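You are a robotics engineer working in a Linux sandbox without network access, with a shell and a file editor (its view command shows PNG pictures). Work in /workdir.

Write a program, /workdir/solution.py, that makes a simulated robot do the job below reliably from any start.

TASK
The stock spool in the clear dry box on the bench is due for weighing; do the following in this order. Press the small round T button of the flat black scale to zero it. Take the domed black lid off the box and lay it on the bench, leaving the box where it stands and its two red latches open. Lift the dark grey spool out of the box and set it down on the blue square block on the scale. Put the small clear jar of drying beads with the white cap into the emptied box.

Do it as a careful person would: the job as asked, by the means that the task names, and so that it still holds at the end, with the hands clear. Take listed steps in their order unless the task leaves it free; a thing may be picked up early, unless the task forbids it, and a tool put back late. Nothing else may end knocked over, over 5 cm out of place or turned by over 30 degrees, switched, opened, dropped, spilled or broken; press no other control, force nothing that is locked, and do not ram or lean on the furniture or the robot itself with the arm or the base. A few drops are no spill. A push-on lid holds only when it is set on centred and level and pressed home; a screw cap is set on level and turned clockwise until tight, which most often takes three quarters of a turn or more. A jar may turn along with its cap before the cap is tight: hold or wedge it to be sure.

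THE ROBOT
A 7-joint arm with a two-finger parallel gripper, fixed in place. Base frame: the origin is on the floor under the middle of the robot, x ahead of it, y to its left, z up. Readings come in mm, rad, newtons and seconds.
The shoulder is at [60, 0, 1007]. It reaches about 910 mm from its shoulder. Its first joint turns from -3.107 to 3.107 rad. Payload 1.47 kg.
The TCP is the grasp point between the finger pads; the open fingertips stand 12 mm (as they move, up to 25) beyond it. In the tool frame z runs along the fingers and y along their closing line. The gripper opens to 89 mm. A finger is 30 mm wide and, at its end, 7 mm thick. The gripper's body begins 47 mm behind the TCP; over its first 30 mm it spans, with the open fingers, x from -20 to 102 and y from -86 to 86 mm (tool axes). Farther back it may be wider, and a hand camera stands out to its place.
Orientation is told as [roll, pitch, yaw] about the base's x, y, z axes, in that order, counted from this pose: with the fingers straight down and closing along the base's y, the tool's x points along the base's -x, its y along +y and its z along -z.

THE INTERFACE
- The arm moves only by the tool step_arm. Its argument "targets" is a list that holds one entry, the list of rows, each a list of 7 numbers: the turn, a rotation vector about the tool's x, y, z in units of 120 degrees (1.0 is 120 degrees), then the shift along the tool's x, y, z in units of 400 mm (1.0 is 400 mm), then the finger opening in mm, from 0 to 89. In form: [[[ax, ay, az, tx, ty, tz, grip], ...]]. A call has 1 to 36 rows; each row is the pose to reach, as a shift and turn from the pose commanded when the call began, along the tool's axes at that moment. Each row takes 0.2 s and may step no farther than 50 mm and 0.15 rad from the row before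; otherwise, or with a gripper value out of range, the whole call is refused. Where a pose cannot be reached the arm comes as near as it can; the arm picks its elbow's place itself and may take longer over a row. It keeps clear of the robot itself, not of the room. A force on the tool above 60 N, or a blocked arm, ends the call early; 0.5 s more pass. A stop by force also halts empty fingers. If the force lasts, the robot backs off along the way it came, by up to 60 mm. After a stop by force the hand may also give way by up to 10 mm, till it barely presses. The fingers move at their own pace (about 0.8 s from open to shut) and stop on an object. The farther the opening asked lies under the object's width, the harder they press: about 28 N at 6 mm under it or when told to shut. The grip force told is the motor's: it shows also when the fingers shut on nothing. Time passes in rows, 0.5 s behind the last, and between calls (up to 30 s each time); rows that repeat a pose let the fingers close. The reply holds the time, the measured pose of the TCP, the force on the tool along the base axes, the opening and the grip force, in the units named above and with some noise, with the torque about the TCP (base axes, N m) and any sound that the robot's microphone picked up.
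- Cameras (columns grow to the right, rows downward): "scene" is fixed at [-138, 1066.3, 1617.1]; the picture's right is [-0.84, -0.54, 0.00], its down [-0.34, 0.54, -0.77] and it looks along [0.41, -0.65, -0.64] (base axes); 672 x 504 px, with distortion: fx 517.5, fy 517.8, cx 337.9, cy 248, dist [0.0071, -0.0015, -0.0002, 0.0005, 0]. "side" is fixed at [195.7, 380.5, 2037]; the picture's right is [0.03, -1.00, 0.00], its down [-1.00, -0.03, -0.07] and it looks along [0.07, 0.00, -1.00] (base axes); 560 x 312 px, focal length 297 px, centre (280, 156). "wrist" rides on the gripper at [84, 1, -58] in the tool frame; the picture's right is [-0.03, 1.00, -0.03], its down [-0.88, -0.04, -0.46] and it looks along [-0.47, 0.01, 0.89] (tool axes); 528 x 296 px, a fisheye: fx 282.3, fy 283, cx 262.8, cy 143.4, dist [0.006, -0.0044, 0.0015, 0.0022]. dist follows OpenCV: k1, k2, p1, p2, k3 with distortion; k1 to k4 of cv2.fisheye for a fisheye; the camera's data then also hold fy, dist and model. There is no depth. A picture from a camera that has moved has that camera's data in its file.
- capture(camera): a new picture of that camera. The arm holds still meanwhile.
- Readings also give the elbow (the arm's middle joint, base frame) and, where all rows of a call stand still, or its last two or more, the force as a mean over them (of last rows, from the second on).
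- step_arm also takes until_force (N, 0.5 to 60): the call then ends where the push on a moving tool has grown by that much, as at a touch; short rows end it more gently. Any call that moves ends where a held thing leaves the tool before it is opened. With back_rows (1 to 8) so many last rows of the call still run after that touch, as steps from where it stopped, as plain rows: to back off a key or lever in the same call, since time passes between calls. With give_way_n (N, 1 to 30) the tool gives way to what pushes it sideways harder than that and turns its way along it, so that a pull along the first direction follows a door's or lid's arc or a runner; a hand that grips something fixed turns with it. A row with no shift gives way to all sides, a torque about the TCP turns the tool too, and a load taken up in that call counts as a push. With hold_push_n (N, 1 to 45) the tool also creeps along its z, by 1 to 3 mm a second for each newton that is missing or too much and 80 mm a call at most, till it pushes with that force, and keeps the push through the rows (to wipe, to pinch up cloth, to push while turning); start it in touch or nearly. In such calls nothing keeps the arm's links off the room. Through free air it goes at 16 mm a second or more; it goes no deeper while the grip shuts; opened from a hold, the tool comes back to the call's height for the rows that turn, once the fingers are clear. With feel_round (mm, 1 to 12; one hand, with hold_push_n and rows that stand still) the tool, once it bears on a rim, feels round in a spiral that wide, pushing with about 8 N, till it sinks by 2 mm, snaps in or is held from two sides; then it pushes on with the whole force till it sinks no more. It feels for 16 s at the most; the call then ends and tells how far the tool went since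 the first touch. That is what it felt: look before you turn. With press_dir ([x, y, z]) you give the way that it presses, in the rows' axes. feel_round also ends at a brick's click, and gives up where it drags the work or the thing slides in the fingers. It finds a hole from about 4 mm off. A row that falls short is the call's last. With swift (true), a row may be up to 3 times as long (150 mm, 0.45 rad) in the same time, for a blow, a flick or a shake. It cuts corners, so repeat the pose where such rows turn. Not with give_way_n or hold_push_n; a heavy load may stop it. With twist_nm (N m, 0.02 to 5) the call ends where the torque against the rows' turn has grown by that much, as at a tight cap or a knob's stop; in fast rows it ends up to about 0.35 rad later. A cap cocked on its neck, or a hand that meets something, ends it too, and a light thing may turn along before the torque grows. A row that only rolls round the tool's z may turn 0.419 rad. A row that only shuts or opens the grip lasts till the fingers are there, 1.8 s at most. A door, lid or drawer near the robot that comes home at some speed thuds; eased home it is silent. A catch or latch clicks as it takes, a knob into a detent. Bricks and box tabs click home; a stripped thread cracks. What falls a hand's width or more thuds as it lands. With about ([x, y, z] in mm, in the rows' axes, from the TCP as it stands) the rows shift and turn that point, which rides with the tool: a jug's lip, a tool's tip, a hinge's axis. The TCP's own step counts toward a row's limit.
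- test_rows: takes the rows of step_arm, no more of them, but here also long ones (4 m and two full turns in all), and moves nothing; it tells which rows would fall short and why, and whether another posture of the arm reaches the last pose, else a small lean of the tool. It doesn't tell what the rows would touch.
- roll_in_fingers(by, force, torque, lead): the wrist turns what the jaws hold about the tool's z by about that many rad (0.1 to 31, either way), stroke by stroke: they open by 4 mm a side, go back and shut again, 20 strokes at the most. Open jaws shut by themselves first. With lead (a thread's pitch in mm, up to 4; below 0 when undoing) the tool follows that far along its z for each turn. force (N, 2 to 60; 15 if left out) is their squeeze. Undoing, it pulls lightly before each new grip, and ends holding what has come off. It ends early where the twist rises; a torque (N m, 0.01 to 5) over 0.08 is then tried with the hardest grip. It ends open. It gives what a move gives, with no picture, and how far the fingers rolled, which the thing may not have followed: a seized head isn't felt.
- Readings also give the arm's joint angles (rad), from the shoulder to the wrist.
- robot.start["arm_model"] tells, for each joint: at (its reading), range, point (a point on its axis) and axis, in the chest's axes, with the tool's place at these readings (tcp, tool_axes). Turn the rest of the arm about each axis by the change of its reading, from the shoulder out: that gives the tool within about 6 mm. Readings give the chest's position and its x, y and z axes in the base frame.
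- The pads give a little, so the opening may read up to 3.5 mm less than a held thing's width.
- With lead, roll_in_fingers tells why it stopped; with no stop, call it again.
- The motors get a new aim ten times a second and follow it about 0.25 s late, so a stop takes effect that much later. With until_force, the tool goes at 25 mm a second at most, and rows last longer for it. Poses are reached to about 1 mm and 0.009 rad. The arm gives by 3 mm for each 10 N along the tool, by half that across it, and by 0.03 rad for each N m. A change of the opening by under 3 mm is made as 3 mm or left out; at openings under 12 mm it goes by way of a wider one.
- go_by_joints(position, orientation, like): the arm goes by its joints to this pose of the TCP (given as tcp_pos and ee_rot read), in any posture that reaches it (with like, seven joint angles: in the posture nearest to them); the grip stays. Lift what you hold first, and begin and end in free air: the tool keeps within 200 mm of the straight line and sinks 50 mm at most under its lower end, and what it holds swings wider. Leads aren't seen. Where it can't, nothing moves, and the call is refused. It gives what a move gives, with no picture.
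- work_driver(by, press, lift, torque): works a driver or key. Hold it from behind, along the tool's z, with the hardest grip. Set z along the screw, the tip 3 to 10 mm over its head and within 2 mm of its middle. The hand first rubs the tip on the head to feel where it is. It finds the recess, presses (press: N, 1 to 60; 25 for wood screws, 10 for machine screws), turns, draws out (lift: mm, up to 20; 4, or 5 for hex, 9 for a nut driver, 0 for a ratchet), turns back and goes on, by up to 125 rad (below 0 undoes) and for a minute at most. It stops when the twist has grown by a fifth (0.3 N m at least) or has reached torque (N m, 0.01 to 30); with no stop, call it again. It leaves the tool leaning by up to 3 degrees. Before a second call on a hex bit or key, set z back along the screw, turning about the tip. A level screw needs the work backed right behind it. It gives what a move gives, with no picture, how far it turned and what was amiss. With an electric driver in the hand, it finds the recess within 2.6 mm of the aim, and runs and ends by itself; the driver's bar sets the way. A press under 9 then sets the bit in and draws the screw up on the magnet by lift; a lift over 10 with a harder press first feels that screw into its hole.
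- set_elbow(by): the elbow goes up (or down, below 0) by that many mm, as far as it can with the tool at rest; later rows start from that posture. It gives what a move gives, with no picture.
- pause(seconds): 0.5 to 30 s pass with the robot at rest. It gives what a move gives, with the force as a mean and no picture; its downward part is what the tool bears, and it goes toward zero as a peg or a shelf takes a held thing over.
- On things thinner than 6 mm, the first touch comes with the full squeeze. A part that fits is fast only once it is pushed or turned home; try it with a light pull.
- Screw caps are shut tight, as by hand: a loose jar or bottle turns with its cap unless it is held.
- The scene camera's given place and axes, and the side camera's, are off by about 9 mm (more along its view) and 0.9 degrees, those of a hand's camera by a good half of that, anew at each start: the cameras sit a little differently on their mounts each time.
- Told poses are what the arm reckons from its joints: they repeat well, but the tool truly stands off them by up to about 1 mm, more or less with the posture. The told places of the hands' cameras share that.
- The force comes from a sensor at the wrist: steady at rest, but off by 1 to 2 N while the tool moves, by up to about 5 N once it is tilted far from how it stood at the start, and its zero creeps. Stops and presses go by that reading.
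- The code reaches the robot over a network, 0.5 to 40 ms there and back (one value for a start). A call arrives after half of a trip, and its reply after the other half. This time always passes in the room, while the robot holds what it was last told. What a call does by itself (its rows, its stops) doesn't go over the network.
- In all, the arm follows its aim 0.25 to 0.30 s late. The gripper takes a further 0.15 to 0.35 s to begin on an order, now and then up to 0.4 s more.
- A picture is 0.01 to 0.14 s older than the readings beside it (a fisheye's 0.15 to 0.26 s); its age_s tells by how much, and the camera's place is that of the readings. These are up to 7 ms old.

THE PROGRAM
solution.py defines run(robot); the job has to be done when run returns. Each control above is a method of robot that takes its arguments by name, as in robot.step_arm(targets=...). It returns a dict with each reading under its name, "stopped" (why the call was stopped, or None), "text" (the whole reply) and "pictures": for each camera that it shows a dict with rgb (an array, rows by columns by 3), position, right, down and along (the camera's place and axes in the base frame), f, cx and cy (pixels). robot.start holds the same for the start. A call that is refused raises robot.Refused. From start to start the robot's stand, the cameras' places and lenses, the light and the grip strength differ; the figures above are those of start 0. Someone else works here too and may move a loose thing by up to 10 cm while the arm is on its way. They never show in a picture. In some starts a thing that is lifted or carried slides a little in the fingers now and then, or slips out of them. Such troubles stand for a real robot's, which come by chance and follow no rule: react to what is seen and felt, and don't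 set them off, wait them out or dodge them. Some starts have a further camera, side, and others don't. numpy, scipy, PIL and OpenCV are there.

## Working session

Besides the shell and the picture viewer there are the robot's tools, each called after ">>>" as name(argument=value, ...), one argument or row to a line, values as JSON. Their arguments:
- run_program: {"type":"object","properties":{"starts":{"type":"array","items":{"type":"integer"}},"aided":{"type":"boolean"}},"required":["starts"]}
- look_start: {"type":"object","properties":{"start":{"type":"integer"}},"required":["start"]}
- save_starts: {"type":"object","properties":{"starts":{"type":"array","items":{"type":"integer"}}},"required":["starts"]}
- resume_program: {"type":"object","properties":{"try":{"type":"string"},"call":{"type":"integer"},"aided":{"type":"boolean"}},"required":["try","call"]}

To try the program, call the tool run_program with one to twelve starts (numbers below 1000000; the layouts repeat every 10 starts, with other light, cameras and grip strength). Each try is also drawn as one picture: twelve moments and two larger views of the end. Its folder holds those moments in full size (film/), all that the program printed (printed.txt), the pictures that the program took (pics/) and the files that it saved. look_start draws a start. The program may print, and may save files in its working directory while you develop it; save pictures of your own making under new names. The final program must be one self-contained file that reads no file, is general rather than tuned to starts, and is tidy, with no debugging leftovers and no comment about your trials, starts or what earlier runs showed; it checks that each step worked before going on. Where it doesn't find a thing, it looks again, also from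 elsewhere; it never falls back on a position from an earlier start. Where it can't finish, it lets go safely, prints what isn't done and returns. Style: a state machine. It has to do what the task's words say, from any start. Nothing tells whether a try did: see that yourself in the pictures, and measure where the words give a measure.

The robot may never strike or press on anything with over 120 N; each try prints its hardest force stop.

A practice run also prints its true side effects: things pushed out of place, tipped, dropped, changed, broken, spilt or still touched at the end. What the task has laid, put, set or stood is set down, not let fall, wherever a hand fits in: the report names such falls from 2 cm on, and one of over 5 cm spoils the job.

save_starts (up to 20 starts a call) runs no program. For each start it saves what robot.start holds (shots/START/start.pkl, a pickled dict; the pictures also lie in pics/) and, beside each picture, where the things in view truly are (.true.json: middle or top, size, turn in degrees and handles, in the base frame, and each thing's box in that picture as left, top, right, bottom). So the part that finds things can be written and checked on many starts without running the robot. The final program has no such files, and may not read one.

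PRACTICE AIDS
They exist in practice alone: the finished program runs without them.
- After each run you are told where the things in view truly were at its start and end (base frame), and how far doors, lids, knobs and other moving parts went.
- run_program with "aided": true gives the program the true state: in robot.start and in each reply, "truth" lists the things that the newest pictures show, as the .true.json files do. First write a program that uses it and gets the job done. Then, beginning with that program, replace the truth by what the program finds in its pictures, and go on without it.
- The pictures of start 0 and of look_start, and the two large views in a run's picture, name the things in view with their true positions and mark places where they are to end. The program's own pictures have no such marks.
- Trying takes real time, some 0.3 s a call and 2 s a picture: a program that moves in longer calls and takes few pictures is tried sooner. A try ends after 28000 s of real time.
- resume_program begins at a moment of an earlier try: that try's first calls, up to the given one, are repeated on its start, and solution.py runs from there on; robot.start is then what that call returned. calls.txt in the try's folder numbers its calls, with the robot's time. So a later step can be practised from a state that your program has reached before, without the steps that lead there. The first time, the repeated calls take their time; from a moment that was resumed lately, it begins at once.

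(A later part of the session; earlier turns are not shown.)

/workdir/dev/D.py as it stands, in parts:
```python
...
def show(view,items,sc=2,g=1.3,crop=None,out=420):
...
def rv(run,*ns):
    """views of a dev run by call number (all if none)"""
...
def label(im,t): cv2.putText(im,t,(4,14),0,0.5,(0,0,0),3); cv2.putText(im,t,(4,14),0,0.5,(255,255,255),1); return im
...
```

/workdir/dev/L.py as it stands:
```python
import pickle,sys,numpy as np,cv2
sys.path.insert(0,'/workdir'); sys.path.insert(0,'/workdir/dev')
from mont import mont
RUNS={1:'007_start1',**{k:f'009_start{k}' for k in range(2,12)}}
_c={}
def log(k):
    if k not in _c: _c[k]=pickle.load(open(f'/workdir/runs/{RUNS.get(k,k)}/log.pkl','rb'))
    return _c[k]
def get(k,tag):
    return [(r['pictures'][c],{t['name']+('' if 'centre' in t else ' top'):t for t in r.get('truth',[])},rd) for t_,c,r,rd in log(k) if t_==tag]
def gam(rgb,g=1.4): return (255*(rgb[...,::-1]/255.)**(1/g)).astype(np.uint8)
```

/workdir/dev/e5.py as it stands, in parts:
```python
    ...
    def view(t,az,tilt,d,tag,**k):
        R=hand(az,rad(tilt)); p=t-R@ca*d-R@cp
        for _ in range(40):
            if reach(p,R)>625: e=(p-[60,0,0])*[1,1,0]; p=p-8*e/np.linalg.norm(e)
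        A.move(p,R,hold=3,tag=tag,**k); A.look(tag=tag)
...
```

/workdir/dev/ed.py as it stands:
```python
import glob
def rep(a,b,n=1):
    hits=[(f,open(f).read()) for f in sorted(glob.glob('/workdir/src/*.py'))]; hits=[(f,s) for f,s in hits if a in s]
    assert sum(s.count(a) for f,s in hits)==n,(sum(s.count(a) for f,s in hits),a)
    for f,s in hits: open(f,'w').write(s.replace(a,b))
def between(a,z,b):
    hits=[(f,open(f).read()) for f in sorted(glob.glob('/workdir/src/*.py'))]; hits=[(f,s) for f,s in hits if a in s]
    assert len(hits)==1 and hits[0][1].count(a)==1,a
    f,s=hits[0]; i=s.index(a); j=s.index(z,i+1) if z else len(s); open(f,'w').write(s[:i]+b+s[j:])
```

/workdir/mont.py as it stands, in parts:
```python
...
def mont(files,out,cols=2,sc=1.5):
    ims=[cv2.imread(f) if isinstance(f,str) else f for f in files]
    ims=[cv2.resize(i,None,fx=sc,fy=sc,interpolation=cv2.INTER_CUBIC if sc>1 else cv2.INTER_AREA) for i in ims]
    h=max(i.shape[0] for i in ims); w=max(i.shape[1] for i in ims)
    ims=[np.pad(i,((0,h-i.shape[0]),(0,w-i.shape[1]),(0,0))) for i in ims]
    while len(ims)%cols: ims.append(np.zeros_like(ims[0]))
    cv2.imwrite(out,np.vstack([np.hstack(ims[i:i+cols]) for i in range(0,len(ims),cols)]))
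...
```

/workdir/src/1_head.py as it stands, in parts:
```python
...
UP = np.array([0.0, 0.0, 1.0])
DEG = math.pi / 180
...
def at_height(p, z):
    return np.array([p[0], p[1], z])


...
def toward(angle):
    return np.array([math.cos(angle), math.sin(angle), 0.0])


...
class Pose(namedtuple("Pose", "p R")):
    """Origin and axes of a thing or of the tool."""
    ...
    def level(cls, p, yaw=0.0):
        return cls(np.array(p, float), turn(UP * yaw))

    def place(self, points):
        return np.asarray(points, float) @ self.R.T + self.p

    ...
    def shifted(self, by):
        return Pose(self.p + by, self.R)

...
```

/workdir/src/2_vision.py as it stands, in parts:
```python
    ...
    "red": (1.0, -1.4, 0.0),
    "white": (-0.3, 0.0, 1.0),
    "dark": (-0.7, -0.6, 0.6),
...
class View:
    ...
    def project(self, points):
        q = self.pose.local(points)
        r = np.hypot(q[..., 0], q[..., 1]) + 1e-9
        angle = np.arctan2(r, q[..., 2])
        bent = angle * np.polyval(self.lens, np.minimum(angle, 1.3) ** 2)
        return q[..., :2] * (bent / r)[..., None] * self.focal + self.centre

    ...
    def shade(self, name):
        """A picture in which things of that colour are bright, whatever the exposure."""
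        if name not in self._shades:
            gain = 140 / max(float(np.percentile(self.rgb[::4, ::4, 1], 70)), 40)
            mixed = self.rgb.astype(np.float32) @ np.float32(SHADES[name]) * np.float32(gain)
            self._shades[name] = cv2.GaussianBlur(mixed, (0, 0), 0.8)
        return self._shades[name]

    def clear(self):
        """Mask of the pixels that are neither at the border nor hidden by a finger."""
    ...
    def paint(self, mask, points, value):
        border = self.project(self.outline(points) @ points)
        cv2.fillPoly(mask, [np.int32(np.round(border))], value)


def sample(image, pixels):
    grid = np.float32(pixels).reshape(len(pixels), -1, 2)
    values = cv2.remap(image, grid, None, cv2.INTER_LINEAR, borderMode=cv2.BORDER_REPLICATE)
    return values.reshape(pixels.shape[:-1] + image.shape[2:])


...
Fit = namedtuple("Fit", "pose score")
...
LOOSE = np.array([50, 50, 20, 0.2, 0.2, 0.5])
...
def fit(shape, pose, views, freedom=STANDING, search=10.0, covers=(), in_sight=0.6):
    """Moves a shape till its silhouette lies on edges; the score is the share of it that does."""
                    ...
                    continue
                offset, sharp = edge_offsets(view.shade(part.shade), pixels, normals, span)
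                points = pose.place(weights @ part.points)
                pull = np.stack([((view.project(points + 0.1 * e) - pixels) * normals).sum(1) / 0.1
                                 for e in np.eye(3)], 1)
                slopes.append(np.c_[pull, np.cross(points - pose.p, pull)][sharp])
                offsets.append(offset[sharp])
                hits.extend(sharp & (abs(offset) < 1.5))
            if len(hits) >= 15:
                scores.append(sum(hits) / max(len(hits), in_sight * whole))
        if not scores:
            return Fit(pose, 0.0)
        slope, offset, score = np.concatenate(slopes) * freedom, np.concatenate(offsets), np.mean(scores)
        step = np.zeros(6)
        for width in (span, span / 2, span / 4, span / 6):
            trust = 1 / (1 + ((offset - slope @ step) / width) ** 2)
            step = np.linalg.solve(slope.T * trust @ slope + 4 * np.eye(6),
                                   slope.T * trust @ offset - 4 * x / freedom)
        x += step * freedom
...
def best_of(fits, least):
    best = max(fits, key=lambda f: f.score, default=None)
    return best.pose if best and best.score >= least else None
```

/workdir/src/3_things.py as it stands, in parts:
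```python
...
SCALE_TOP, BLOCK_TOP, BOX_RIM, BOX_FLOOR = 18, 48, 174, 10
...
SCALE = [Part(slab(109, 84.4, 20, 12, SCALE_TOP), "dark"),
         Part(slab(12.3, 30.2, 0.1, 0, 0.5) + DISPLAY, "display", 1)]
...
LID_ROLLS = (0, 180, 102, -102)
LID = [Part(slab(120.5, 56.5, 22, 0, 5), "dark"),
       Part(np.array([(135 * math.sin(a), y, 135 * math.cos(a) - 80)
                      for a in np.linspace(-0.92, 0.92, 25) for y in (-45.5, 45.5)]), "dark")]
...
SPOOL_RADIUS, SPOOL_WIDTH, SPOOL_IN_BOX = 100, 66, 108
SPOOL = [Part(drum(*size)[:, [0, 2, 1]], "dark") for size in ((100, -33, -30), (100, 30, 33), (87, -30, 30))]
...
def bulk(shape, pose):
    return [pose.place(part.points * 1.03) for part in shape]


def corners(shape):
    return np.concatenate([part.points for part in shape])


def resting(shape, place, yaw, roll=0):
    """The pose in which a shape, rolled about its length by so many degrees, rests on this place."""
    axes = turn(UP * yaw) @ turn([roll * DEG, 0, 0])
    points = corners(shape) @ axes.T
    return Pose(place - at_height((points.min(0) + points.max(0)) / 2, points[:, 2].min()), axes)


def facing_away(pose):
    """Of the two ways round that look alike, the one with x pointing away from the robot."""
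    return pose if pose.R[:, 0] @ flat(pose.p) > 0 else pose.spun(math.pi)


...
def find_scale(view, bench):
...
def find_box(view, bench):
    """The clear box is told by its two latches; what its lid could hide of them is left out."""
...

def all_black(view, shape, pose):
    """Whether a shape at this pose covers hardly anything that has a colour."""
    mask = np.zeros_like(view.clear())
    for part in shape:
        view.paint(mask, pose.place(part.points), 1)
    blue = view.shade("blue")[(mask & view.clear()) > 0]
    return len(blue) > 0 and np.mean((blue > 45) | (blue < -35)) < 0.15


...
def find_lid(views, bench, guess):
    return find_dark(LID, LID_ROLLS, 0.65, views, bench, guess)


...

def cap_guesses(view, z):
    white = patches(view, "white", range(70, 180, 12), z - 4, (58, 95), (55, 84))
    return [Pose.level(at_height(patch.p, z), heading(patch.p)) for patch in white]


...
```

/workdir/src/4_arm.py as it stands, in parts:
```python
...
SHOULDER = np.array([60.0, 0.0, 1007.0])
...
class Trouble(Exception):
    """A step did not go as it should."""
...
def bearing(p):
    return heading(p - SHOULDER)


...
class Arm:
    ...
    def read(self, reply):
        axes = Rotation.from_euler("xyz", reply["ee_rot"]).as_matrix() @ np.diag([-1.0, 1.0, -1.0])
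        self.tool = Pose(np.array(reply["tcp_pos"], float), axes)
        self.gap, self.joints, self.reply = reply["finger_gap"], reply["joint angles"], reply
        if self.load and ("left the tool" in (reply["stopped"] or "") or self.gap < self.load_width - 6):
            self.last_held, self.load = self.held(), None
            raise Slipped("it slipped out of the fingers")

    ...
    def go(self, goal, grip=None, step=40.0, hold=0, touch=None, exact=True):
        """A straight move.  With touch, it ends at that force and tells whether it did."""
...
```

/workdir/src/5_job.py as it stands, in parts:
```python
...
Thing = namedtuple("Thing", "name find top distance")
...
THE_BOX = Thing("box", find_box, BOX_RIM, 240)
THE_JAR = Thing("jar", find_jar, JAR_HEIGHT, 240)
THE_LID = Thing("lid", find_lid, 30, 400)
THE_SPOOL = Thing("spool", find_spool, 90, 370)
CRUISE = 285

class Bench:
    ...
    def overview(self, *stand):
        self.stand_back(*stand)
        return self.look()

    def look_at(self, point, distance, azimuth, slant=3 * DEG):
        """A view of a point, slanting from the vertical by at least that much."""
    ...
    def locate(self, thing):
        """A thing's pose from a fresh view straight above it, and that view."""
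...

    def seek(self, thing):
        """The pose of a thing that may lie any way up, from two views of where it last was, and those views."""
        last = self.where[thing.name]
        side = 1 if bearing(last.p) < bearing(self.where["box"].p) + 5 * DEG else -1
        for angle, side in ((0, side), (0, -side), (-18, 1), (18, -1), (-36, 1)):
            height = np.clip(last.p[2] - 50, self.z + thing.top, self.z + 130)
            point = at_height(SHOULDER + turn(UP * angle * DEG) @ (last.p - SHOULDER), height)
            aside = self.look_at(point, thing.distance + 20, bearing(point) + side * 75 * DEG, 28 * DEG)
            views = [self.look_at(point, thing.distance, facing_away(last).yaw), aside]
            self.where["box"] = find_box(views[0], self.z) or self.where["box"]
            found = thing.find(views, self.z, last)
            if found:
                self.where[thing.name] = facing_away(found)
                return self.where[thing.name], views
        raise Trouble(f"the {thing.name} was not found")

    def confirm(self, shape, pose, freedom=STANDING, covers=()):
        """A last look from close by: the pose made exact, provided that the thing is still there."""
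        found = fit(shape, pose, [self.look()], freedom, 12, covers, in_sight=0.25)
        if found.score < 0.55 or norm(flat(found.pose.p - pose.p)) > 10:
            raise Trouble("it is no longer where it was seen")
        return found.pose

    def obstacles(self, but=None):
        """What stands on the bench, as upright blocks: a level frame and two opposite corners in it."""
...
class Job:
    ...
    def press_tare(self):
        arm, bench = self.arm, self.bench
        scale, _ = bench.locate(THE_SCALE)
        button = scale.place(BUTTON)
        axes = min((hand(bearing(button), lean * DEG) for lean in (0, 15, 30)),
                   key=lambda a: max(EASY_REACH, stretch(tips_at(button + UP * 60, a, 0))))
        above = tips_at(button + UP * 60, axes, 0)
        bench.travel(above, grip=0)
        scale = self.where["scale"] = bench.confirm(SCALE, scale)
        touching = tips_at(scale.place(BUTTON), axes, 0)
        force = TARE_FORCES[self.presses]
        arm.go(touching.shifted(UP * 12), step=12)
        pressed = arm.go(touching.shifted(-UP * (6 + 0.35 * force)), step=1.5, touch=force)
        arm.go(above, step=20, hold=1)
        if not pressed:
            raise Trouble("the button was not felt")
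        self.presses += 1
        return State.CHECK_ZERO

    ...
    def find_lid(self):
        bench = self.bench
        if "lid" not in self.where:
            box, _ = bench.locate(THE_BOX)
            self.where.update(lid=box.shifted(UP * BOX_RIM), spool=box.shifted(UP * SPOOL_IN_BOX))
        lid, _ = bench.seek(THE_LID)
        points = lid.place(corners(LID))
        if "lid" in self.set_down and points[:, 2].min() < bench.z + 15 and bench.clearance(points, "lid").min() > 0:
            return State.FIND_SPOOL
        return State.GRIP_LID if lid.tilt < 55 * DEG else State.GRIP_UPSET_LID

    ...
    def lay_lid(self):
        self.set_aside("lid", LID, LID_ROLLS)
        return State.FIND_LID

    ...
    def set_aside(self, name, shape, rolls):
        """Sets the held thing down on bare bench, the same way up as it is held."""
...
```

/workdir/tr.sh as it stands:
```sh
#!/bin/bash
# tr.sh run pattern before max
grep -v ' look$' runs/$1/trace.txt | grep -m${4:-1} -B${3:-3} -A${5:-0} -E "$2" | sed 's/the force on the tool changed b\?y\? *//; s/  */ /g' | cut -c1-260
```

>>> run_program(
  starts=[0,1,2,3,4,5,6,7],
  aided=true,
)

```text
start 0: the program ran to its end; ended at 295 s after 209 calls; force stops 0; side effects: none; picture: runs/017_start0/film.png
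truly, at the start (base frame, mm): kitchen scale tare button middle [568.0, 154.0, 872.0], slid to -0.0 (shut 0.0, open 2.0); rear dry box middle [242.0, 579.0, 940.0], turned -41.0 degrees; filament spool middle [242.0, 579.0, 961.0], turned 49.0 degrees; weighing riser top [599.0, 290.0, 901.0], turned -63.0 degrees; desiccant jar middle [21.0, 705.0, 917.0], turned -41.0 degrees; rear dry box lid middle [242.0, 579.0, 1056.0], turned -41.0 degrees; rear dry box right latch middle [302.0, 527.0, 1033.0], turned to 60.0 degrees (shut 0.0, open 60.0); rear dry box left latch middle [182.0, 631.0, 1033.0], turned to 60.0 degrees (shut 0.0, open 60.0); jar lid middle [21.0, 705.0, 977.0], turned -41.0 degrees
truly, at the end (base frame, mm): kitchen scale tare button middle [568.0, 154.0, 872.0], slid to -0.0 (shut 0.0, open 2.0); rear dry box middle [242.0, 579.0, 940.0], turned -41.0 degrees; filament spool middle [242.0, 579.0, 961.0], turned -4.0 degrees; weighing riser top [599.0, 290.0, 901.0], turned -63.0 degrees; desiccant jar middle [21.0, 705.0, 917.0], turned -41.0 degrees
truly, parts that move: kitchen scale tare button slides from 0 (shut) to 2 (open) mm: -0 at the start, -0 to 1.1 on the way, -0 at the end; rear dry box right latch turns from 0 (shut) to 60 (open) degrees: 60 at the start, 48.4 to 60 on the way, 48.4 at the end; rear dry box left latch turns from 0 (shut) to 60 (open) degrees: 60 at the start, 60 to 60 on the way, 60 at the end; tool drawer slides from 0 (shut) to 380 (open) mm: 36.1 at the start, 36.1 to 36.1 on the way, 36.1 at the end; dryer heat dial turns from -50 (shut) to 50 (open) degrees: -50 at the start, -50 to -50 on the way, -50 at the end
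Not done: laying the lid on the bench, setting the spool on the block, putting the jar into the box (the lid was not found).
TROUBLE lay_lid Slipped('injected') | TROUBLE grip_upset_lid Trouble('the fingers did not shut on it') | TROUBLE grip_upset_lid Trouble('the fingers did not shut on it') | TROUBLE find_lid Trouble('the lid was not found') | TROUBLE grip_upset_lid Trouble('the fingers did not shut on it') | TROUBLE find_lid Trouble('the lid was not found')

start 1: the program ran to its end; ended at 396 s after 267 calls; force stops 0; side effects: clip was pushed out of place; drybox3 lid was dropped, not set down; picture: runs/017_start1/film.png
truly, at the start (base frame, mm): kitchen scale tare button middle [545.0, 60.0, 867.0], slid to -0.0 (shut 0.0, open 2.0); rear dry box middle [304.0, 538.0, 935.0], turned -52.0 degrees; filament spool middle [304.0, 538.0, 956.0], turned 39.0 degrees; weighing riser top [604.0, 148.0, 896.0], turned -42.0 degrees; desiccant jar middle [110.0, 703.0, 912.0], turned -52.0 degrees; rear dry box right latch middle [353.0, 475.0, 1028.0], turned to 60.0 degrees (shut 0.0, open 60.0); rear dry box lid middle [304.0, 538.0, 1051.0], turned -52.0 degrees
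truly, at the end (base frame, mm): kitchen scale tare button middle [545.0, 60.0, 867.0], slid to -0.0 (shut 0.0, open 2.0); rear dry box middle [304.0, 539.0, 935.0], turned -52.0 degrees; filament spool middle [304.0, 538.0, 956.0], turned -142.0 degrees; weighing riser top [604.0, 148.0, 896.0], turned -42.0 degrees; desiccant jar middle [110.0, 703.0, 912.0], turned -52.0 degrees; weighing riser middle [604.0, 148.0, 881.0], turned -38.0 degrees; spare build sheet middle [852.0, 250.0, 849.0], turned -50.0 degrees; kitchen scale middle [579.0, 156.0, 857.0], turned -52.0 degrees; job card middle [614.0, 421.0, 858.0], turned -47.0 degrees; pad of job cards middle [615.0, 426.0, 853.0], turned -49.0 degrees; ink pad middle [848.0, 494.0, 856.0], turned -69.0 degrees; green parts bin middle [1028.0, 103.0, 911.0], turned -52.0 degrees; alcohol spray trigger middle [1126.0, 427.0, 1073.0], turned to -0.0 degrees (shut 0.0, open 20.0)
truly, parts that move: kitchen scale tare button slides from 0 (shut) to 2 (open) mm: -0 at the start, -0 to 1.8 on the way, -0 at the end; rear dry box right latch turns from 0 (shut) to 60 (open) degrees: 60 at the start, 60 to 60 on the way, 60 at the end; rear dry box left latch turns from 0 (shut) to 60 (open) degrees: 60 at the start, 60 to 60 on the way, 60 at the end; dryer start key slides from 0 (shut) to 2 (open) mm: -0 at the start, -0 to -0 on the way, -0 at the end; tool drawer slides from 0 (shut) to 380 (open) mm: 27.5 at the start, 27.5 to 27.5 on the way, 27.5 at the end; spares drawer slides from 0 (shut) to 380 (open) mm: 0 at the start, 0 to 0 on the way, 0 at the end; dryer heat dial turns from -50 (shut) to 50 (open) degrees: -50 at the start, -50 to -50 on the way, -50 at the end; alcohol spray trigger turns from 0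 (shut) to 20 (open) degrees: -0 at the start, -0 to -0 on the way, -0 at the end
Not done: laying the lid on the bench, setting the spool on the block, putting the jar into the box (the lid's port was not seen).
TROUBLE lay_lid Slipped('injected') | TROUBLE grip_lid Trouble("the lid's port was not seen") | TROUBLE find_lid Trouble('the lid was not found') | TROUBLE find_lid Trouble('the lid was not found') | TROUBLE find_lid Trouble('the lid was not found') | TROUBLE grip_lid Trouble("the lid's port was not seen")

start 2: the program ran to its end; ended at 356 s after 219 calls; force stops 0; side effects: none; picture: runs/017_start2/film.png
truly, at the start (base frame, mm): kitchen scale tare button middle [589.0, 100.0, 874.0], slid to -0.0 (shut 0.0, open 2.0); rear dry box middle [319.0, 562.0, 942.0], turned -48.0 degrees; filament spool middle [319.0, 562.0, 962.0], turned 42.0 degrees; weighing riser top [643.0, 222.0, 902.0], turned 15.0 degrees; desiccant jar middle [115.0, 716.0, 919.0], turned -48.0 degrees; rear dry box right latch middle [372.0, 503.0, 1035.0], turned to 60.0 degrees (shut 0.0, open 60.0)
truly, at the end (base frame, mm): kitchen scale tare button middle [589.0, 100.0, 874.0], slid to -0.0 (shut 0.0, open 2.0); rear dry box middle [319.0, 562.0, 942.0], turned -48.0 degrees; filament spool middle [319.0, 562.0, 962.0], turned -138.0 degrees; weighing riser top [646.0, 220.0, 902.0], turned 14.0 degrees; desiccant jar middle [115.0, 716.0, 919.0], turned -48.0 degrees; weighing riser middle [646.0, 220.0, 888.0], turned 18.0 degrees; kitchen scale middle [617.0, 198.0, 864.0], turned -48.0 degrees; rear dry box lid middle [630.0, 348.0, 917.0], turned -29.0 degrees; spare build sheet middle [883.0, 308.0, 855.0], turned -46.0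 degrees; job card middle [660.0, 467.0, 865.0], turned -44.0 degrees; pad of job cards middle [636.0, 470.0, 860.0], turned -45.0 degrees
truly, parts that move: kitchen scale tare button slides from 0 (shut) to 2 (open) mm: -0 at the start, -0 to 0.5 on the way, -0 at the end; rear dry box right latch turns from 0 (shut) to 60 (open) degrees: 60 at the start, 60 to 60 on the way, 60 at the end; rear dry box left latch turns from 0 (shut) to 60 (open) degrees: 60 at the start, 60 to 60 on the way, 60 at the end; tool drawer slides from 0 (shut) to 380 (open) mm: 0 at the start, 0 to 0 on the way, 0 at the end; spares drawer slides from 0 (shut) to 380 (open) mm: 0 at the start, 0 to 0 on the way, 0 at the end; dryer heat dial turns from -50 (shut) to 50 (open) degrees: -50 at the start, -50 to -50 on the way, -50 at the end; dryer start key slides from 0 (shut) to 2 (open) mm: -0 at the start, -0 to -0 on the way, -0 at the end; alcohol spray trigger turns from 0 (shut) to 20 (open) degrees: -0 at the start, -0 to -0 on the way, -0 at the end
Not done: laying the lid on the bench, setting the spool on the block, putting the jar into the box (the fingers did not shut on it).
TROUBLE lay_lid Slipped('injected') | TROUBLE grip_upset_lid Trouble('a pose was out of reach') | TROUBLE grip_upset_lid Trouble('a pose was out of reach') | TROUBLE find_lid Trouble('the lid was not found') | TROUBLE find_lid Trouble('the lid was not found') | TROUBLE grip_upset_lid Trouble('the fingers did not shut on it')

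start 3: the program ran to its end; ended at 250 s after 165 calls; force stops 0; side effects: drybox3 lid was dropped, not set down; picture: runs/017_start3/film.png
truly, at the start (base frame, mm): kitchen scale tare button middle [598.0, 102.0, 866.0], slid to -0.0 (shut 0.0, open 2.0); rear dry box middle [304.0, 549.0, 934.0], turned -45.0 degrees; filament spool middle [304.0, 549.0, 954.0], turned 45.0 degrees; weighing riser top [642.0, 230.0, 894.0], turned 98.0 degrees; desiccant jar middle [92.0, 691.0, 911.0], turned -45.0 degrees
truly, at the end (base frame, mm): rear dry box middle [303.0, 549.0, 934.0], turned -46.0 degrees; filament spool middle [303.0, 549.0, 954.0], turned -157.0 degrees; weighing riser top [642.0, 230.0, 894.0], turned 98.0 degrees; desiccant jar middle [92.0, 691.0, 911.0], turned -45.0 degrees; dryer start key middle [753.0, 706.0, 953.0], slid to -0.0 (shut 0.0, open 2.0); rubber stamp middle [694.0, 581.0, 886.0], turned -47.0 degrees; marker pen middle [636.0, 690.0, 856.0], turned -77.0 degrees; job card middle [625.0, 469.0, 857.0], turned -40.0 degrees; pad of job cards middle [625.0, 473.0, 852.0], turned -42.0 degrees; dryer heat dial middle [610.0, 796.0, 909.0], turned to -50.0 degrees (shut -50.0, open 50.0); rear dry box right latch middle [358.0, 493.0, 1026.0], turned to 60.0 degrees (shut 0.0, open 60.0); rear dry box lid middle [372.0, 487.0, 1005.0], turned -46.0 degrees; sanding block middle [513.0, 653.0, 862.0], turned -29.0 degrees; printed clip middle [512.0, 547.0, 855.0], turned -18.0 degrees; ink pad middle [856.0, 581.0, 855.0], turned -65.0 degrees; dryer lid middle [788.0, 861.0, 957.0], turned to -0.0 degrees (shut 0.0, open 100.0)
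truly, parts that move: kitchen scale tare button slides from 0 (shut) to 2 (open) mm: -0 at the start, -0 to 1.1 on the way, -0 at the end; rear dry box right latch turns from 0 (shut) to 60 (open) degrees: 60 at the start, 60 to 60 on the way, 60 at the end; rear dry box left latch turns from 0 (shut) to 60 (open) degrees: 60 at the start, 60 to 60 on the way, 60 at the end; tool drawer slides from 0 (shut) to 380 (open) mm: 0 at the start, 0 to 0 on the way, 0 at the end; spares drawer slides from 0 (shut) to 380 (open) mm: 65.1 at the start, 65.1 to 65.1 on the way, 65.1 at the end; dryer heat dial turns from -50 (shut) to 50 (open) degrees: -50 at the start, -50 to -50 on the way, -50 at the end; alcohol spray trigger turns from 0 (shut) to 20 (open) degrees: -0 at the start, -0 to -0 on the way, -0 at the end; dryer start key slides from 0 (shut) to 2 (open) mm: -0 at the start, -0 to -0 on the way, -0 at the end
Not done: laying the lid on the bench, setting the spool on the block, putting the jar into the box (a pose was out of reach).
TROUBLE lay_lid Slipped('injected') | TROUBLE grip_upset_lid Trouble('a pose was out of reach') | TROUBLE grip_upset_lid Trouble('a pose was out of reach') | TROUBLE grip_upset_lid Trouble('a pose was out of reach') | TROUBLE grip_upset_lid Trouble('a pose was out of reach') | TROUBLE grip_upset_lid Trouble('a pose was out of reach')

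start 4: the program ran to its end; ended at 357 s after 223 calls; force stops 0; side effects: drybox3 lid was dropped, not set down; picture: runs/017_start4/film.png
truly, at the start (base frame, mm): kitchen scale tare button middle [581.0, 161.0, 860.0], slid to -0.0 (shut 0.0, open 2.0); rear dry box middle [302.0, 619.0, 928.0], turned -47.0 degrees; filament spool middle [302.0, 619.0, 949.0], turned 43.0 degrees; weighing riser top [628.0, 286.0, 889.0], turned 112.0 degrees; desiccant jar middle [96.0, 768.0, 905.0], turned -47.0 degrees; rear dry box right latch middle [356.0, 560.0, 1021.0], turned to 60.0 degrees (shut 0.0, open 60.0); rear dry box lid middle [302.0, 619.0, 1044.0], turned -47.0 degrees; rear dry box left latch middle [248.0, 677.0, 1021.0], turned to 60.0 degrees (shut 0.0, open 60.0)
truly, at the end (base frame, mm): kitchen scale tare button middle [581.0, 161.0, 860.0], slid to -0.0 (shut 0.0, open 2.0); rear dry box middle [302.0, 619.0, 928.0], turned -47.0 degrees; filament spool middle [302.0, 619.0, 949.0], turned 48.0 degrees; weighing riser top [628.0, 286.0, 889.0], turned 112.0 degrees; desiccant jar middle [96.0, 768.0, 905.0], turned -47.0 degrees; spare build sheet middle [900.0, 396.0, 842.0], turned -46.0 degrees; green parts bin middle [1059.0, 243.0, 904.0], turned -47.0 degrees; weighing riser middle [628.0, 286.0, 874.0], turned 116.0 degrees; kitchen scale middle [607.0, 260.0, 850.0], turned -47.0 degrees; ink pad middle [798.0, 593.0, 849.0], turned -45.0 degrees
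truly, parts that move: kitchen scale tare button slides from 0 (shut) to 2 (open) mm: -0 at the start, -0 to 2 on the way, -0 at the end; rear dry box right latch turns from 0 (shut) to 60 (open) degrees: 60 at the start, 60 to 60 on the way, 60 at the end; rear dry box left latch turns from 0 (shut) to 60 (open) degrees: 60 at the start, 60 to 60 on the way, 60 at the end; tool drawer slides from 0 (shut) to 380 (open) mm: 67 at the start, 67 to 67 on the way, 67 at the end; dryer heat dial turns from -50 (shut) to 50 (open) degrees: -50 at the start, -50 to -50 on the way, -50 at the end; alcohol spray trigger turns from 0 (shut) to 20 (open) degrees: -0 at the start, -0 to -0 on the way, -0 at the end; dryer start key slides from 0 (shut) to 2 (open) mm: -0 at the start, -0 to -0 on the way, -0 at the end
Not done: laying the lid on the bench, setting the spool on the block, putting the jar into the box (a pose was out of reach).
TROUBLE press_tare Trouble('the button was not felt') | TROUBLE lay_lid Slipped('it slipped out of the fingers') | TROUBLE lay_lid Slipped('injected') | TROUBLE grip_upset_lid Trouble('a pose was out of reach') | TROUBLE grip_upset_lid Trouble('a pose was out of reach') | TROUBLE grip_upset_lid Trouble('a pose was out of reach') | TROUBLE grip_upset_lid Trouble('a pose was out of reach')

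start 5: the program ran to its end; ended at 249 s after 167 calls; force stops 0; side effects: none; picture: runs/017_start5/film.png
truly, at the start (base frame, mm): kitchen scale tare button middle [629.0, 50.0, 864.0], slid to -0.0 (shut 0.0, open 2.0); rear dry box middle [366.0, 516.0, 932.0], turned -49.0 degrees; filament spool middle [366.0, 516.0, 953.0], turned 41.0 degrees; weighing riser top [679.0, 180.0, 893.0], turned -48.0 degrees; desiccant jar middle [164.0, 672.0, 909.0], turned -49.0 degrees; rear dry box top [366.0, 516.0, 855.0], turned -49.0 degrees; rear dry box lid middle [366.0, 516.0, 1048.0], turned -49.0 degrees; rear dry box right latch middle [418.0, 456.0, 1025.0], turned to 60.0 degrees (shut 0.0, open 60.0); rear dry box left latch middle [314.0, 576.0, 1025.0], turned to 60.0 degrees (shut 0.0, open 60.0)
truly, at the end (base frame, mm): kitchen scale tare button middle [630.0, 50.0, 864.0], slid to -0.0 (shut 0.0, open 2.0); rear dry box middle [366.0, 515.0, 932.0], turned -49.0 degrees; filament spool middle [676.0, 178.0, 993.0], turned 41.0 degrees; weighing riser top [679.0, 180.0, 893.0], turned -47.0 degrees; desiccant jar middle [366.0, 515.0, 921.0], turned 1.0 degrees; rear dry box left latch middle [314.0, 575.0, 1025.0], turned to 60.0 degrees (shut 0.0, open 60.0); rear dry box right latch middle [418.0, 455.0, 1025.0], turned to 60.0 degrees (shut 0.0, open 60.0); jar lid middle [367.0, 515.0, 981.0], turned 1.0 degrees; rear dry box lid middle [505.0, 338.0, 874.0], turned -49.0 degrees; sanding block middle [530.0, 632.0, 860.0], turned 13.0 degrees; printed clip middle [601.0, 549.0, 853.0], turned -172.0 degrees; nail brush middle [434.0, 778.0, 862.0], turned -85.0 degrees; sponge middle [324.0, 794.0, 862.0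]
truly, parts that move: kitchen scale tare button slides from 0 (shut) to 2 (open) mm: -0 at the start, -0 to 0.3 on the way, -0 at the end; rear dry box right latch turns from 0 (shut) to 60 (open) degrees: 60 at the start, 60 to 60 on the way, 60 at the end; rear dry box left latch turns from 0 (shut) to 60 (open) degrees: 60 at the start, 60 to 60 on the way, 60 at the end; tool drawer slides from 0 (shut) to 380 (open) mm: 0 at the start, 0 to 0 on the way, 0 at the end; spares drawer slides from 0 (shut) to 380 (open) mm: 0 at the start, 0 to 0 on the way, 0 at the end; dryer heat dial turns from -50 (shut) to 50 (open) degrees: -50 at the start, -50 to -50 on the way, -50 at the end
TROUBLE lay_lid Slipped('injected')

start 6: the program ran to its end; ended at 184 s after 130 calls; force stops 0; side effects: none; picture: runs/017_start6/film.png
truly, at the start (base frame, mm): kitchen scale tare button middle [640.0, 185.0, 874.0], slid to -0.0 (shut 0.0, open 2.0); rear dry box middle [318.0, 613.0, 942.0], turned -42.0 degrees; filament spool middle [318.0, 613.0, 963.0], turned 49.0 degrees; weighing riser top [683.0, 307.0, 903.0], turned 90.0 degrees; desiccant jar middle [98.0, 742.0, 919.0], turned -42.0 degrees; rear dry box right latch middle [377.0, 560.0, 1035.0], turned to 60.0 degrees (shut 0.0, open 60.0); rear dry box lid middle [318.0, 613.0, 1058.0], turned -42.0 degrees; rear dry box left latch middle [259.0, 666.0, 1035.0], turned to 60.0 degrees (shut 0.0, open 60.0)
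truly, at the end (base frame, mm): kitchen scale tare button middle [640.0, 185.0, 874.0], slid to -0.0 (shut 0.0, open 2.0); rear dry box middle [318.0, 613.0, 942.0], turned -42.0 degrees; filament spool middle [318.0, 613.0, 963.0], turned 48.0 degrees; weighing riser top [683.0, 307.0, 903.0], turned 90.0 degrees; desiccant jar middle [98.0, 742.0, 919.0], turned -42.0 degrees; rear dry box right latch middle [377.0, 560.0, 1035.0], turned to 60.0 degrees (shut 0.0, open 60.0); rear dry box lid middle [454.0, 517.0, 884.0], turned -30.0 degrees; rear dry box left latch middle [259.0, 666.0, 1035.0], turned to 60.0 degrees (shut 0.0, open 60.0); job card middle [644.0, 554.0, 865.0], turned -37.0 degrees; pad of job cards middle [644.0, 558.0, 860.0], turned -39.0 degrees; weighing riser middle [683.0, 307.0, 888.0], turned 94.0 degrees; printed clip middle [515.0, 665.0, 863.0], turned -17.0 degrees; kitchen scale middle [656.0, 286.0, 864.0], turned -42.0 degrees; sanding block middle [466.0, 749.0, 870.0], turned 20.0 degrees; rubber stamp middle [658.0, 725.0, 894.0], turned -71.0 degrees; marker pen middle [591.0, 745.0, 864.0], turned -77.0 degrees
truly, parts that move: kitchen scale tare button slides from 0 (shut) to 2 (open) mm: -0 at the start, -0 to 1.2 on the way, -0 at the end; rear dry box right latch turns from 0 (shut) to 60 (open) degrees: 60 at the start, 60 to 60 on the way, 60 at the end; rear dry box left latch turns from 0 (shut) to 60 (open) degrees: 60 at the start, 60 to 60 on the way, 60 at the end; tool drawer slides from 0 (shut) to 380 (open) mm: 0 at the start, 0 to 0 on the way, 0 at the end; spares drawer slides from 0 (shut) to 380 (open) mm: 0 at the start, 0 to 0 on the way, 0 at the end; dryer heat dial turns from -50 (shut) to 50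 (open) degrees: -50 at the start, -50 to -50 on the way, -50 at the end
Not done: laying the lid on the bench, setting the spool on the block, putting the jar into the box (a pose was out of reach).
TROUBLE lay_lid Slipped('injected') | TROUBLE grip_lid Trouble('a pose was out of reach') | TROUBLE grip_lid Trouble('a pose was out of reach') | TROUBLE grip_lid Trouble('a pose was out of reach') | TROUBLE grip_lid Trouble('a pose was out of reach') | TROUBLE grip_lid Trouble('a pose was out of reach')

start 7: the program ran to its end; ended at 233 s after 186 calls; force stops 0; side effects: none; picture: runs/017_start7/film.png
truly, at the start (base frame, mm): kitchen scale tare button middle [635.0, 170.0, 875.0], slid to -0.0 (shut 0.0, open 2.0); rear dry box middle [305.0, 592.0, 943.0], turned -41.0 degrees; filament spool middle [305.0, 592.0, 963.0], turned 50.0 degrees; weighing riser top [652.0, 300.0, 903.0], turned -144.0 degrees; desiccant jar middle [83.0, 717.0, 920.0], turned -41.0 degrees; rear dry box top [305.0, 592.0, 866.0], turned -41.0 degrees; rear dry box lid middle [305.0, 592.0, 1059.0], turned -41.0 degrees; rear dry box left latch middle [245.0, 644.0, 1036.0], turned to 60.0 degrees (shut 0.0, open 60.0); rear dry box right latch middle [365.0, 540.0, 1036.0], turned to 60.0 degrees (shut 0.0, open 60.0); jar lid middle [83.0, 717.0, 980.0], turned -41.0 degrees
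truly, at the end (base frame, mm): kitchen scale tare button middle [635.0, 170.0, 875.0], slid to -0.0 (shut 0.0, open 2.0); rear dry box middle [305.0, 592.0, 943.0], turned -41.0 degrees; filament spool middle [305.0, 592.0, 963.0], turned 48.0 degrees; weighing riser top [652.0, 300.0, 903.0], turned -144.0 degrees; desiccant jar middle [83.0, 717.0, 920.0], turned -41.0 degrees; weighing riser middle [652.0, 300.0, 889.0], turned -140.0 degrees; kitchen scale middle [649.0, 271.0, 865.0], turned -41.0 degrees; job card middle [632.0, 538.0, 866.0], turned -36.0 degrees; spare build sheet middle [899.0, 416.0, 856.0], turned -39.0 degrees; pad of job cards middle [632.0, 543.0, 861.0], turned -38.0 degrees; rear dry box right latch middle [365.0, 541.0, 1036.0], turned to 60.0 degrees (shut 0.0, open 60.0)
truly, parts that move: kitchen scale tare button slides from 0 (shut) to 2 (open) mm: -0 at the start, -0 to 2 on the way, -0 at the end; rear dry box left latch turns from 0 (shut) to 60 (open) degrees: 60 at the start, 60 to 60 on the way, 60 at the end; rear dry box right latch turns from 0 (shut) to 60 (open) degrees: 60 at the start, 60 to 60 on the way, 60 at the end; tool drawer slides from 0 (shut) to 380 (open) mm: 0 at the start, 0 to 0 on the way, 0 at the end; spares drawer slides from 0 (shut) to 380 (open) mm: 0 at the start, 0 to 0 on the way, 0 at the end; dryer heat dial turns from -50 (shut) to 50 (open) degrees: -50 at the start, -50 to -50 on the way, -50 at the end; printer nine screen turns from -12 (shut) to 25 (open) degrees: -0 at the start, -0 to -0 on the way, -0 at the end; printer nine start key slides from 0 (shut) to 2 (open) mm: -0 at the start, -0 to -0 on the way, -0 at the end
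Not done: laying the lid on the bench, setting the spool on the block, putting the jar into the box (a pose was out of reach).
TROUBLE press_tare Trouble('the button was not felt') | TROUBLE press_tare Trouble('the button was not felt') | TROUBLE press_tare Trouble('the button was not felt') | TROUBLE press_tare Trouble('the button was not felt') | TROUBLE press_tare Trouble('the button was not felt') | TROUBLE lay_lid Slipped('injected') | TROUBLE grip_upset_lid Trouble('a pose was out of reach') | TROUBLE grip_upset_lid Trouble('a pose was out of reach') | TROUBLE grip_lid Trouble('a pose was out of reach') | TROUBLE grip_upset_lid Trouble('a pose was out of reach') | TROUBLE grip_upset_lid Trouble('a pose was out of reach')
```

```bash
cd /workdir && ./tr.sh 017_start7 'u11' 1 2 0; ./tr.sh 017_start4 'slipped out' 5 1 0; cat > dev/t2.py <<'E'
import sys; sys.path.insert(0,'dev')
from D import *
ims=[]
for k in range(8):
    tr=open(f'runs/017_start{k}/trace.txt').read().split('\n'); i=[j for j,l in enumerate(tr) if 'injected' in l][0]; n=int(tr[i-1].split()[0])
    vs=[v for v in rv(f'017_start{k}','find_lid') if v.n>n][:2][::-1]; z=vs[0].z; t=vs[0].T['rear dry box lid']
    p=find_lid(vs,z,Pose.level(at_height(t['centre'],z+245),45*DEG))
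    print(k,t['centre'][2]-round(z),t['tilt'],p and (np.round(p.place([0,0,28.5])-t['centre']),round(p.tilt/DEG),round(fit(LID,p,vs,LOOSE,in_sight=.8).score,2)))
    ims+=[label(show(v,[(LID,p)],0.75),f'{k} {v.n}') for v in vs]
mont(ims,'v/m.png',4,1)
E
python3 dev/t2.py
```

```text
 38 47.9 [634 170 914] st 546 F [0.1, 0.6, 0.1] g 0.0 
 39 51.5 [635 169 898] st 540 F [-4.5, -1.1, 9.6] g 0.0 u11 click 
--
 47 60.1 [635 170 914] st 546 F [0.0, 0.0, 0.0] g 0.0 
 48 63.7 [634 170 898] st 540 F [-4.4, -1.2, 9.6] g 0.0 u11 click 
 74 99.0 [ 369 665 1078] st 575 F [0.0, 0.7, -0.5] g 23.9 u3 
 75 101.0 [ 369 665 1079] st 575 F [-0.1, 0.8, -0.4] g 12.7 
 76 103.3 [ 368 665 1091] st 578 F [-0.2, 0.8, -2.4] g 12.7 pop [lid in hand [-38. -79. 6.] tilt 0]
STATE lay_lid
 77 105.1 [ 368 665 1123] st 592 F [-0.1, 0.5, -1.0] g 0.0 row 4: the held thing left the tool; th [lid in hand [-74. -80. 33.] tilt 0]
TROUBLE lay_lid Slipped('it slipped out of the fingers')
0 28.0 174 (array([ 137., -251.,   57.]), 163, 0.69)
1 29.0 0 None
2 63.0 12 (array([ 320., -152.,   20.]), 164, 0.76)
3 158.0 86 (array([ 412., -204.,   72.]), 90, 0.87)
4 28.0 179 (array([ 600., -242.,   78.]), 97, 0.94)
5 223.0 8 (array([ 0., -0.,  1.]), 8, 0.8)
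6 29.0 0 (array([ 1., -0., -0.]), 2, 0.99)
7 50.0 106 None
```

View /workdir/v/m.png

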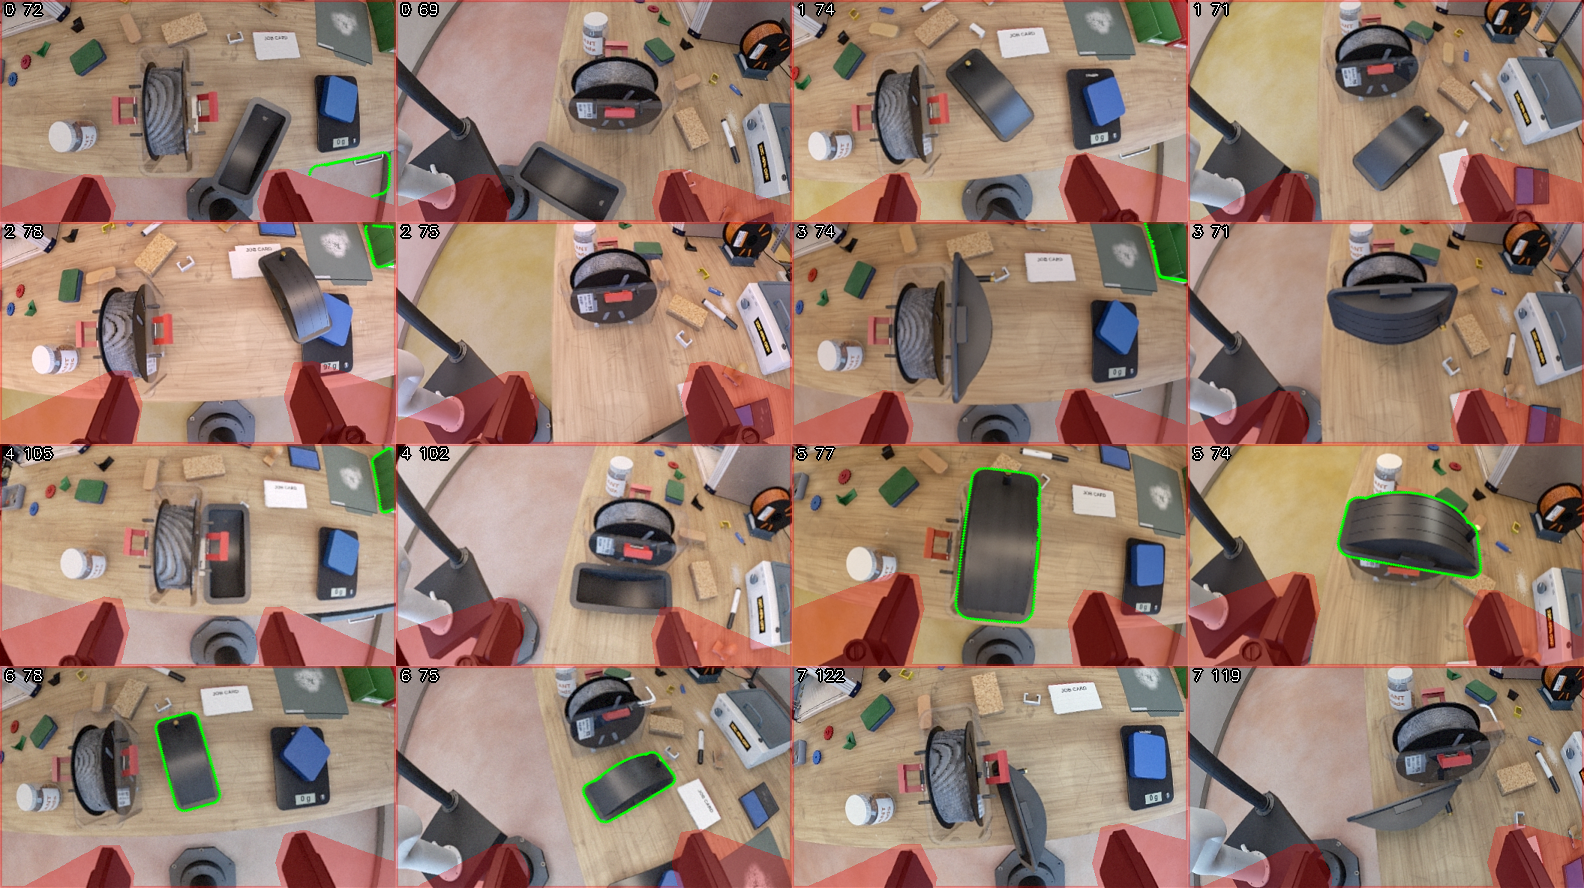

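```bash
cd /workdir && cat > /tmp/e.py <<'E'
import sys; sys.path.insert(0,'dev')
from ed import *
between('def all_black(view','def cap_guesses','''def blackness(view, covers):
    """1 where the picture is black or dark grey, 0 where it is not, and a half where it can't tell."""
    colourless = (abs(view.shade("blue") - 5) < 40) & (view.shade("green") < 14)
    black = np.where(view.clear(), np.clip((view.shade("dark") + 125) / 30, 0, 1) * colourless, 0.5).astype(np.float32)
    for cover in covers:
        view.paint(black, cover, 0.5)
    return cv2.GaussianBlur(black, (0, 0), 2)


def dark_guesses(shape, rolls, views, around, covers):
    """The poses round a place on the bench in which a shape best fills a black region of all views."""
    blacks = [blackness(view, covers) for view in views]
    middle = corners(shape).mean(0)
    probes = corners(shape)[::len(corners(shape)) // 16] - middle
    shifts = np.mgrid[-360:361:15, -360:361:15, 0:1].reshape(3, -1).T[:, None]

    def black(points):
        return np.mean([sample(b, view.project(points)) for b, view in zip(blacks, views)], axis=(0, 2))

    guesses = []
    for height, yaw, roll in itertools.product(range(0, 201, 50), range(0, 180, 15), rolls):
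        pose = resting(shape, around + UP * height, yaw * DEG, roll)
        likely = shifts[np.argsort(black(pose.place(middle) + shifts))[-300:]]
        inside, outside = (black(pose.place(middle + size * probes) + likely) for size in (0.8, 1.3))
        score = inside - 0.6 * outside
        guesses.append(Fit(pose.shifted(likely[np.argmax(score), 0]), score.max()))
    return [guess.pose for guess in sorted(guesses, key=lambda g: -g.score)[:40]]


def find_dark(shape, guesses, views, bench, covers):
    """The pose of a big black thing; covers are the other black things, against which it has no edge."""
    blacks, fits = [blackness(view, covers) for view in views], []
    for guess in guesses:
        for search in (20, 8):
            found = fit(shape, guess, views, LOOSE, search, covers)
            guess = found.pose
        points = guess.place(corners(shape))
        inside = 0.7 * points + 0.3 * points.mean(0)
        black = np.mean([sample(b, view.project(inside)) for b, view in zip(blacks, views)])
        if black > 0.55 and points[:, 2].min() > bench - 10:
            fits.append(found)
    return best_of(fits, 0.6)


''')
rep('''    "white": (-0.3''','''    "green": (-0.5, 1.0, -0.5),
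    "white": (-0.3''')
rep('''            if len(hits) >= 15:
                scores.append(sum(hits) / max(len(hits), in_sight * whole))
        if not scores:''','''            scores.append(sum(hits) / max(len(hits), in_sight * whole, 15))
        if not offsets:''')
rep('''        pressed = arm.go(touching.shifted(-UP * (6 + 0.35 * force)), step=1.5, touch=force)''','''        pressed = arm.go(touching.shifted(-UP * (10 + 0.6 * force)), step=1.5, touch=force)''')
rep('''THE_LID = Thing("lid", find_lid, 30, 400)
THE_SPOOL = Thing("spool", find_spool, 90, 370)
''','''DarkThing = namedtuple("DarkThing", "name shape rolls")
THE_LID = DarkThing("lid", LID, LID_ROLLS)
THE_SPOOL = DarkThing("spool", SPOOL, (0, 90))
''')
between('    def seek(self','    def confirm(self','''    def seek(self, thing):
        """The pose of a black thing that may lie any way up, from two close views, and those views."""
        covers = [solid for name, shape in (("scale", SCALE), ("lid", LID), ("spool", SPOOL))
                  if name != thing.name and name in self.where for solid in bulk(shape, self.where[name])]
        guess = last = self.where[thing.name]
        for attempt, offset in enumerate((None, 0, -20, 20)):
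            if offset is not None:
                azimuth = bearing(last.p) + offset * DEG
                views = [self.overview(azimuth + k * 16 * DEG, 440 + 20 * attempt) for k in (1, 0, -1)]
                around = at_height(SHOULDER + toward(azimuth) * 650, self.z)
                guesses = dark_guesses(thing.shape, thing.rolls, views, around, covers)
                guess = find_dark(thing.shape, guesses, views, self.z, covers) or guesses[0]
            point = at_height(guess.p, np.clip(guess.p[2] - 40, self.z + 45, self.z + 170))
            side = 1 if bearing(point) < bearing(self.where["box"].p) + 5 * DEG else -1
            aside = self.look_at(point, 400, bearing(point) + side * 75 * DEG, 28 * DEG)
            views = [self.look_at(point, 380, facing_away(guess).yaw), aside]
            self.where["box"] = find_box(views[0], self.z) or self.where["box"]
            found = find_dark(thing.shape, [guess], views, self.z, covers)
            if found:
                self.where[thing.name] = facing_away(found)
                return self.where[thing.name], views
        raise Trouble(f"the {thing.name} was not found")

''')
rep('''            box, _ = bench.locate(THE_BOX)
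            self.where.update(lid=box.shifted(UP * BOX_RIM), spool=box.shifted(UP * SPOOL_IN_BOX))
''','''            self.where["lid"] = bench.locate(THE_BOX)[0].shifted(UP * BOX_RIM)
''')
rep('''        self.set_aside("lid", LID, LID_ROLLS)
''','''        self.where["spool"] = self.where["box"].shifted(UP * SPOOL_IN_BOX)
        self.set_aside("lid", LID, LID_ROLLS)
''')
E
python3 /tmp/e.py && cat > dev/t2.py <<'E'
import sys; sys.path.insert(0,'dev')
from D import *
ims=[]
for k in range(8):
    tr=open(f'runs/017_start{k}/trace.txt').read().split('\n'); i=[j for j,l in enumerate(tr) if 'injected' in l][0]; n=int(tr[i-1].split()[0])
    al=rv(f'017_start{k}','find_lid'); z=al[0].z; box=find_box(al[0],z); sc=find_scale(rv(f'017_start{k}','press_tare')[0],z)
    cov=bulk(SCALE,sc)+bulk(SPOOL,box.shifted(UP*108))
    vs=[v for v in al if v.n>n][:2][::-1]; t=vs[0].T['rear dry box lid']; t0=time.time()
    gs=dark_guesses(LID,LID_ROLLS,vs,at_height(box.p*.7+.3*sc.p,z),cov); t1=time.time()
    p=find_dark(LID,gs,vs,z,cov)
    f0=fit(LID,box.shifted(UP*174),al[1:3],LOOSE,10,cov[:2]).score; f1=fit(LID,box.shifted(UP*174),al[1:3],LOOSE,10,cov).score
    print(k,'onbox %.2f %.2f'%(f0,f1),t['centre'][2]-round(z),t['tilt'],np.round(gs[0].place([0,0,28])-t['centre']),p and (np.round(p.place([0,0,28.5])-t['centre']),round(p.tilt/DEG),round(fit(LID,p,vs,LOOSE,8,cov).score,2)),round(t1-t0,1),round(time.time()-t1,1))
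    ims+=[label(show(v,[(LID,p)],0.75),f'{k} {v.n}') for v in vs]
mont(ims,'v/m.png',4,1)
E
python3 dev/t2.py
```

```text
0 onbox 0.83 0.86 28.0 174 [-16. -10.  50.] (array([-22.,  -5.,  41.]), 15, 0.68) 0.4 2.1
1 onbox 0.81 0.83 29.0 0 [  2. -14.  -1.] (array([ 1., -1., -0.]), 1, 0.97) 0.4 2.1
2 onbox 0.78 0.85 63.0 12 [ 56. -29.  37.] None 0.4 2.0
3 onbox 0.81 0.84 158.0 86 [-22. -16. -57.] (array([ 1.,  2., -1.]), 83, 0.9) 0.4 2.2
4 onbox 0.84 0.88 28.0 179 [ 28. -21.  23.] (array([ 2.,  0., 52.]), 1, 0.9) 0.4 2.2
5 onbox 0.81 0.85 223.0 8 [ -4. -12.   5.] (array([ 0., -0.,  1.]), 7, 0.93) 0.4 2.3
6 onbox 0.82 0.87 29.0 0 [-4. -2. -1.] (array([ 1., -0., -0.]), 2, 0.99) 0.4 2.3
7 onbox 0.76 0.85 50.0 106 [  1. -33.   0.] (array([ 1.,  1., -6.]), 108, 0.77) 0.4 2.2
```

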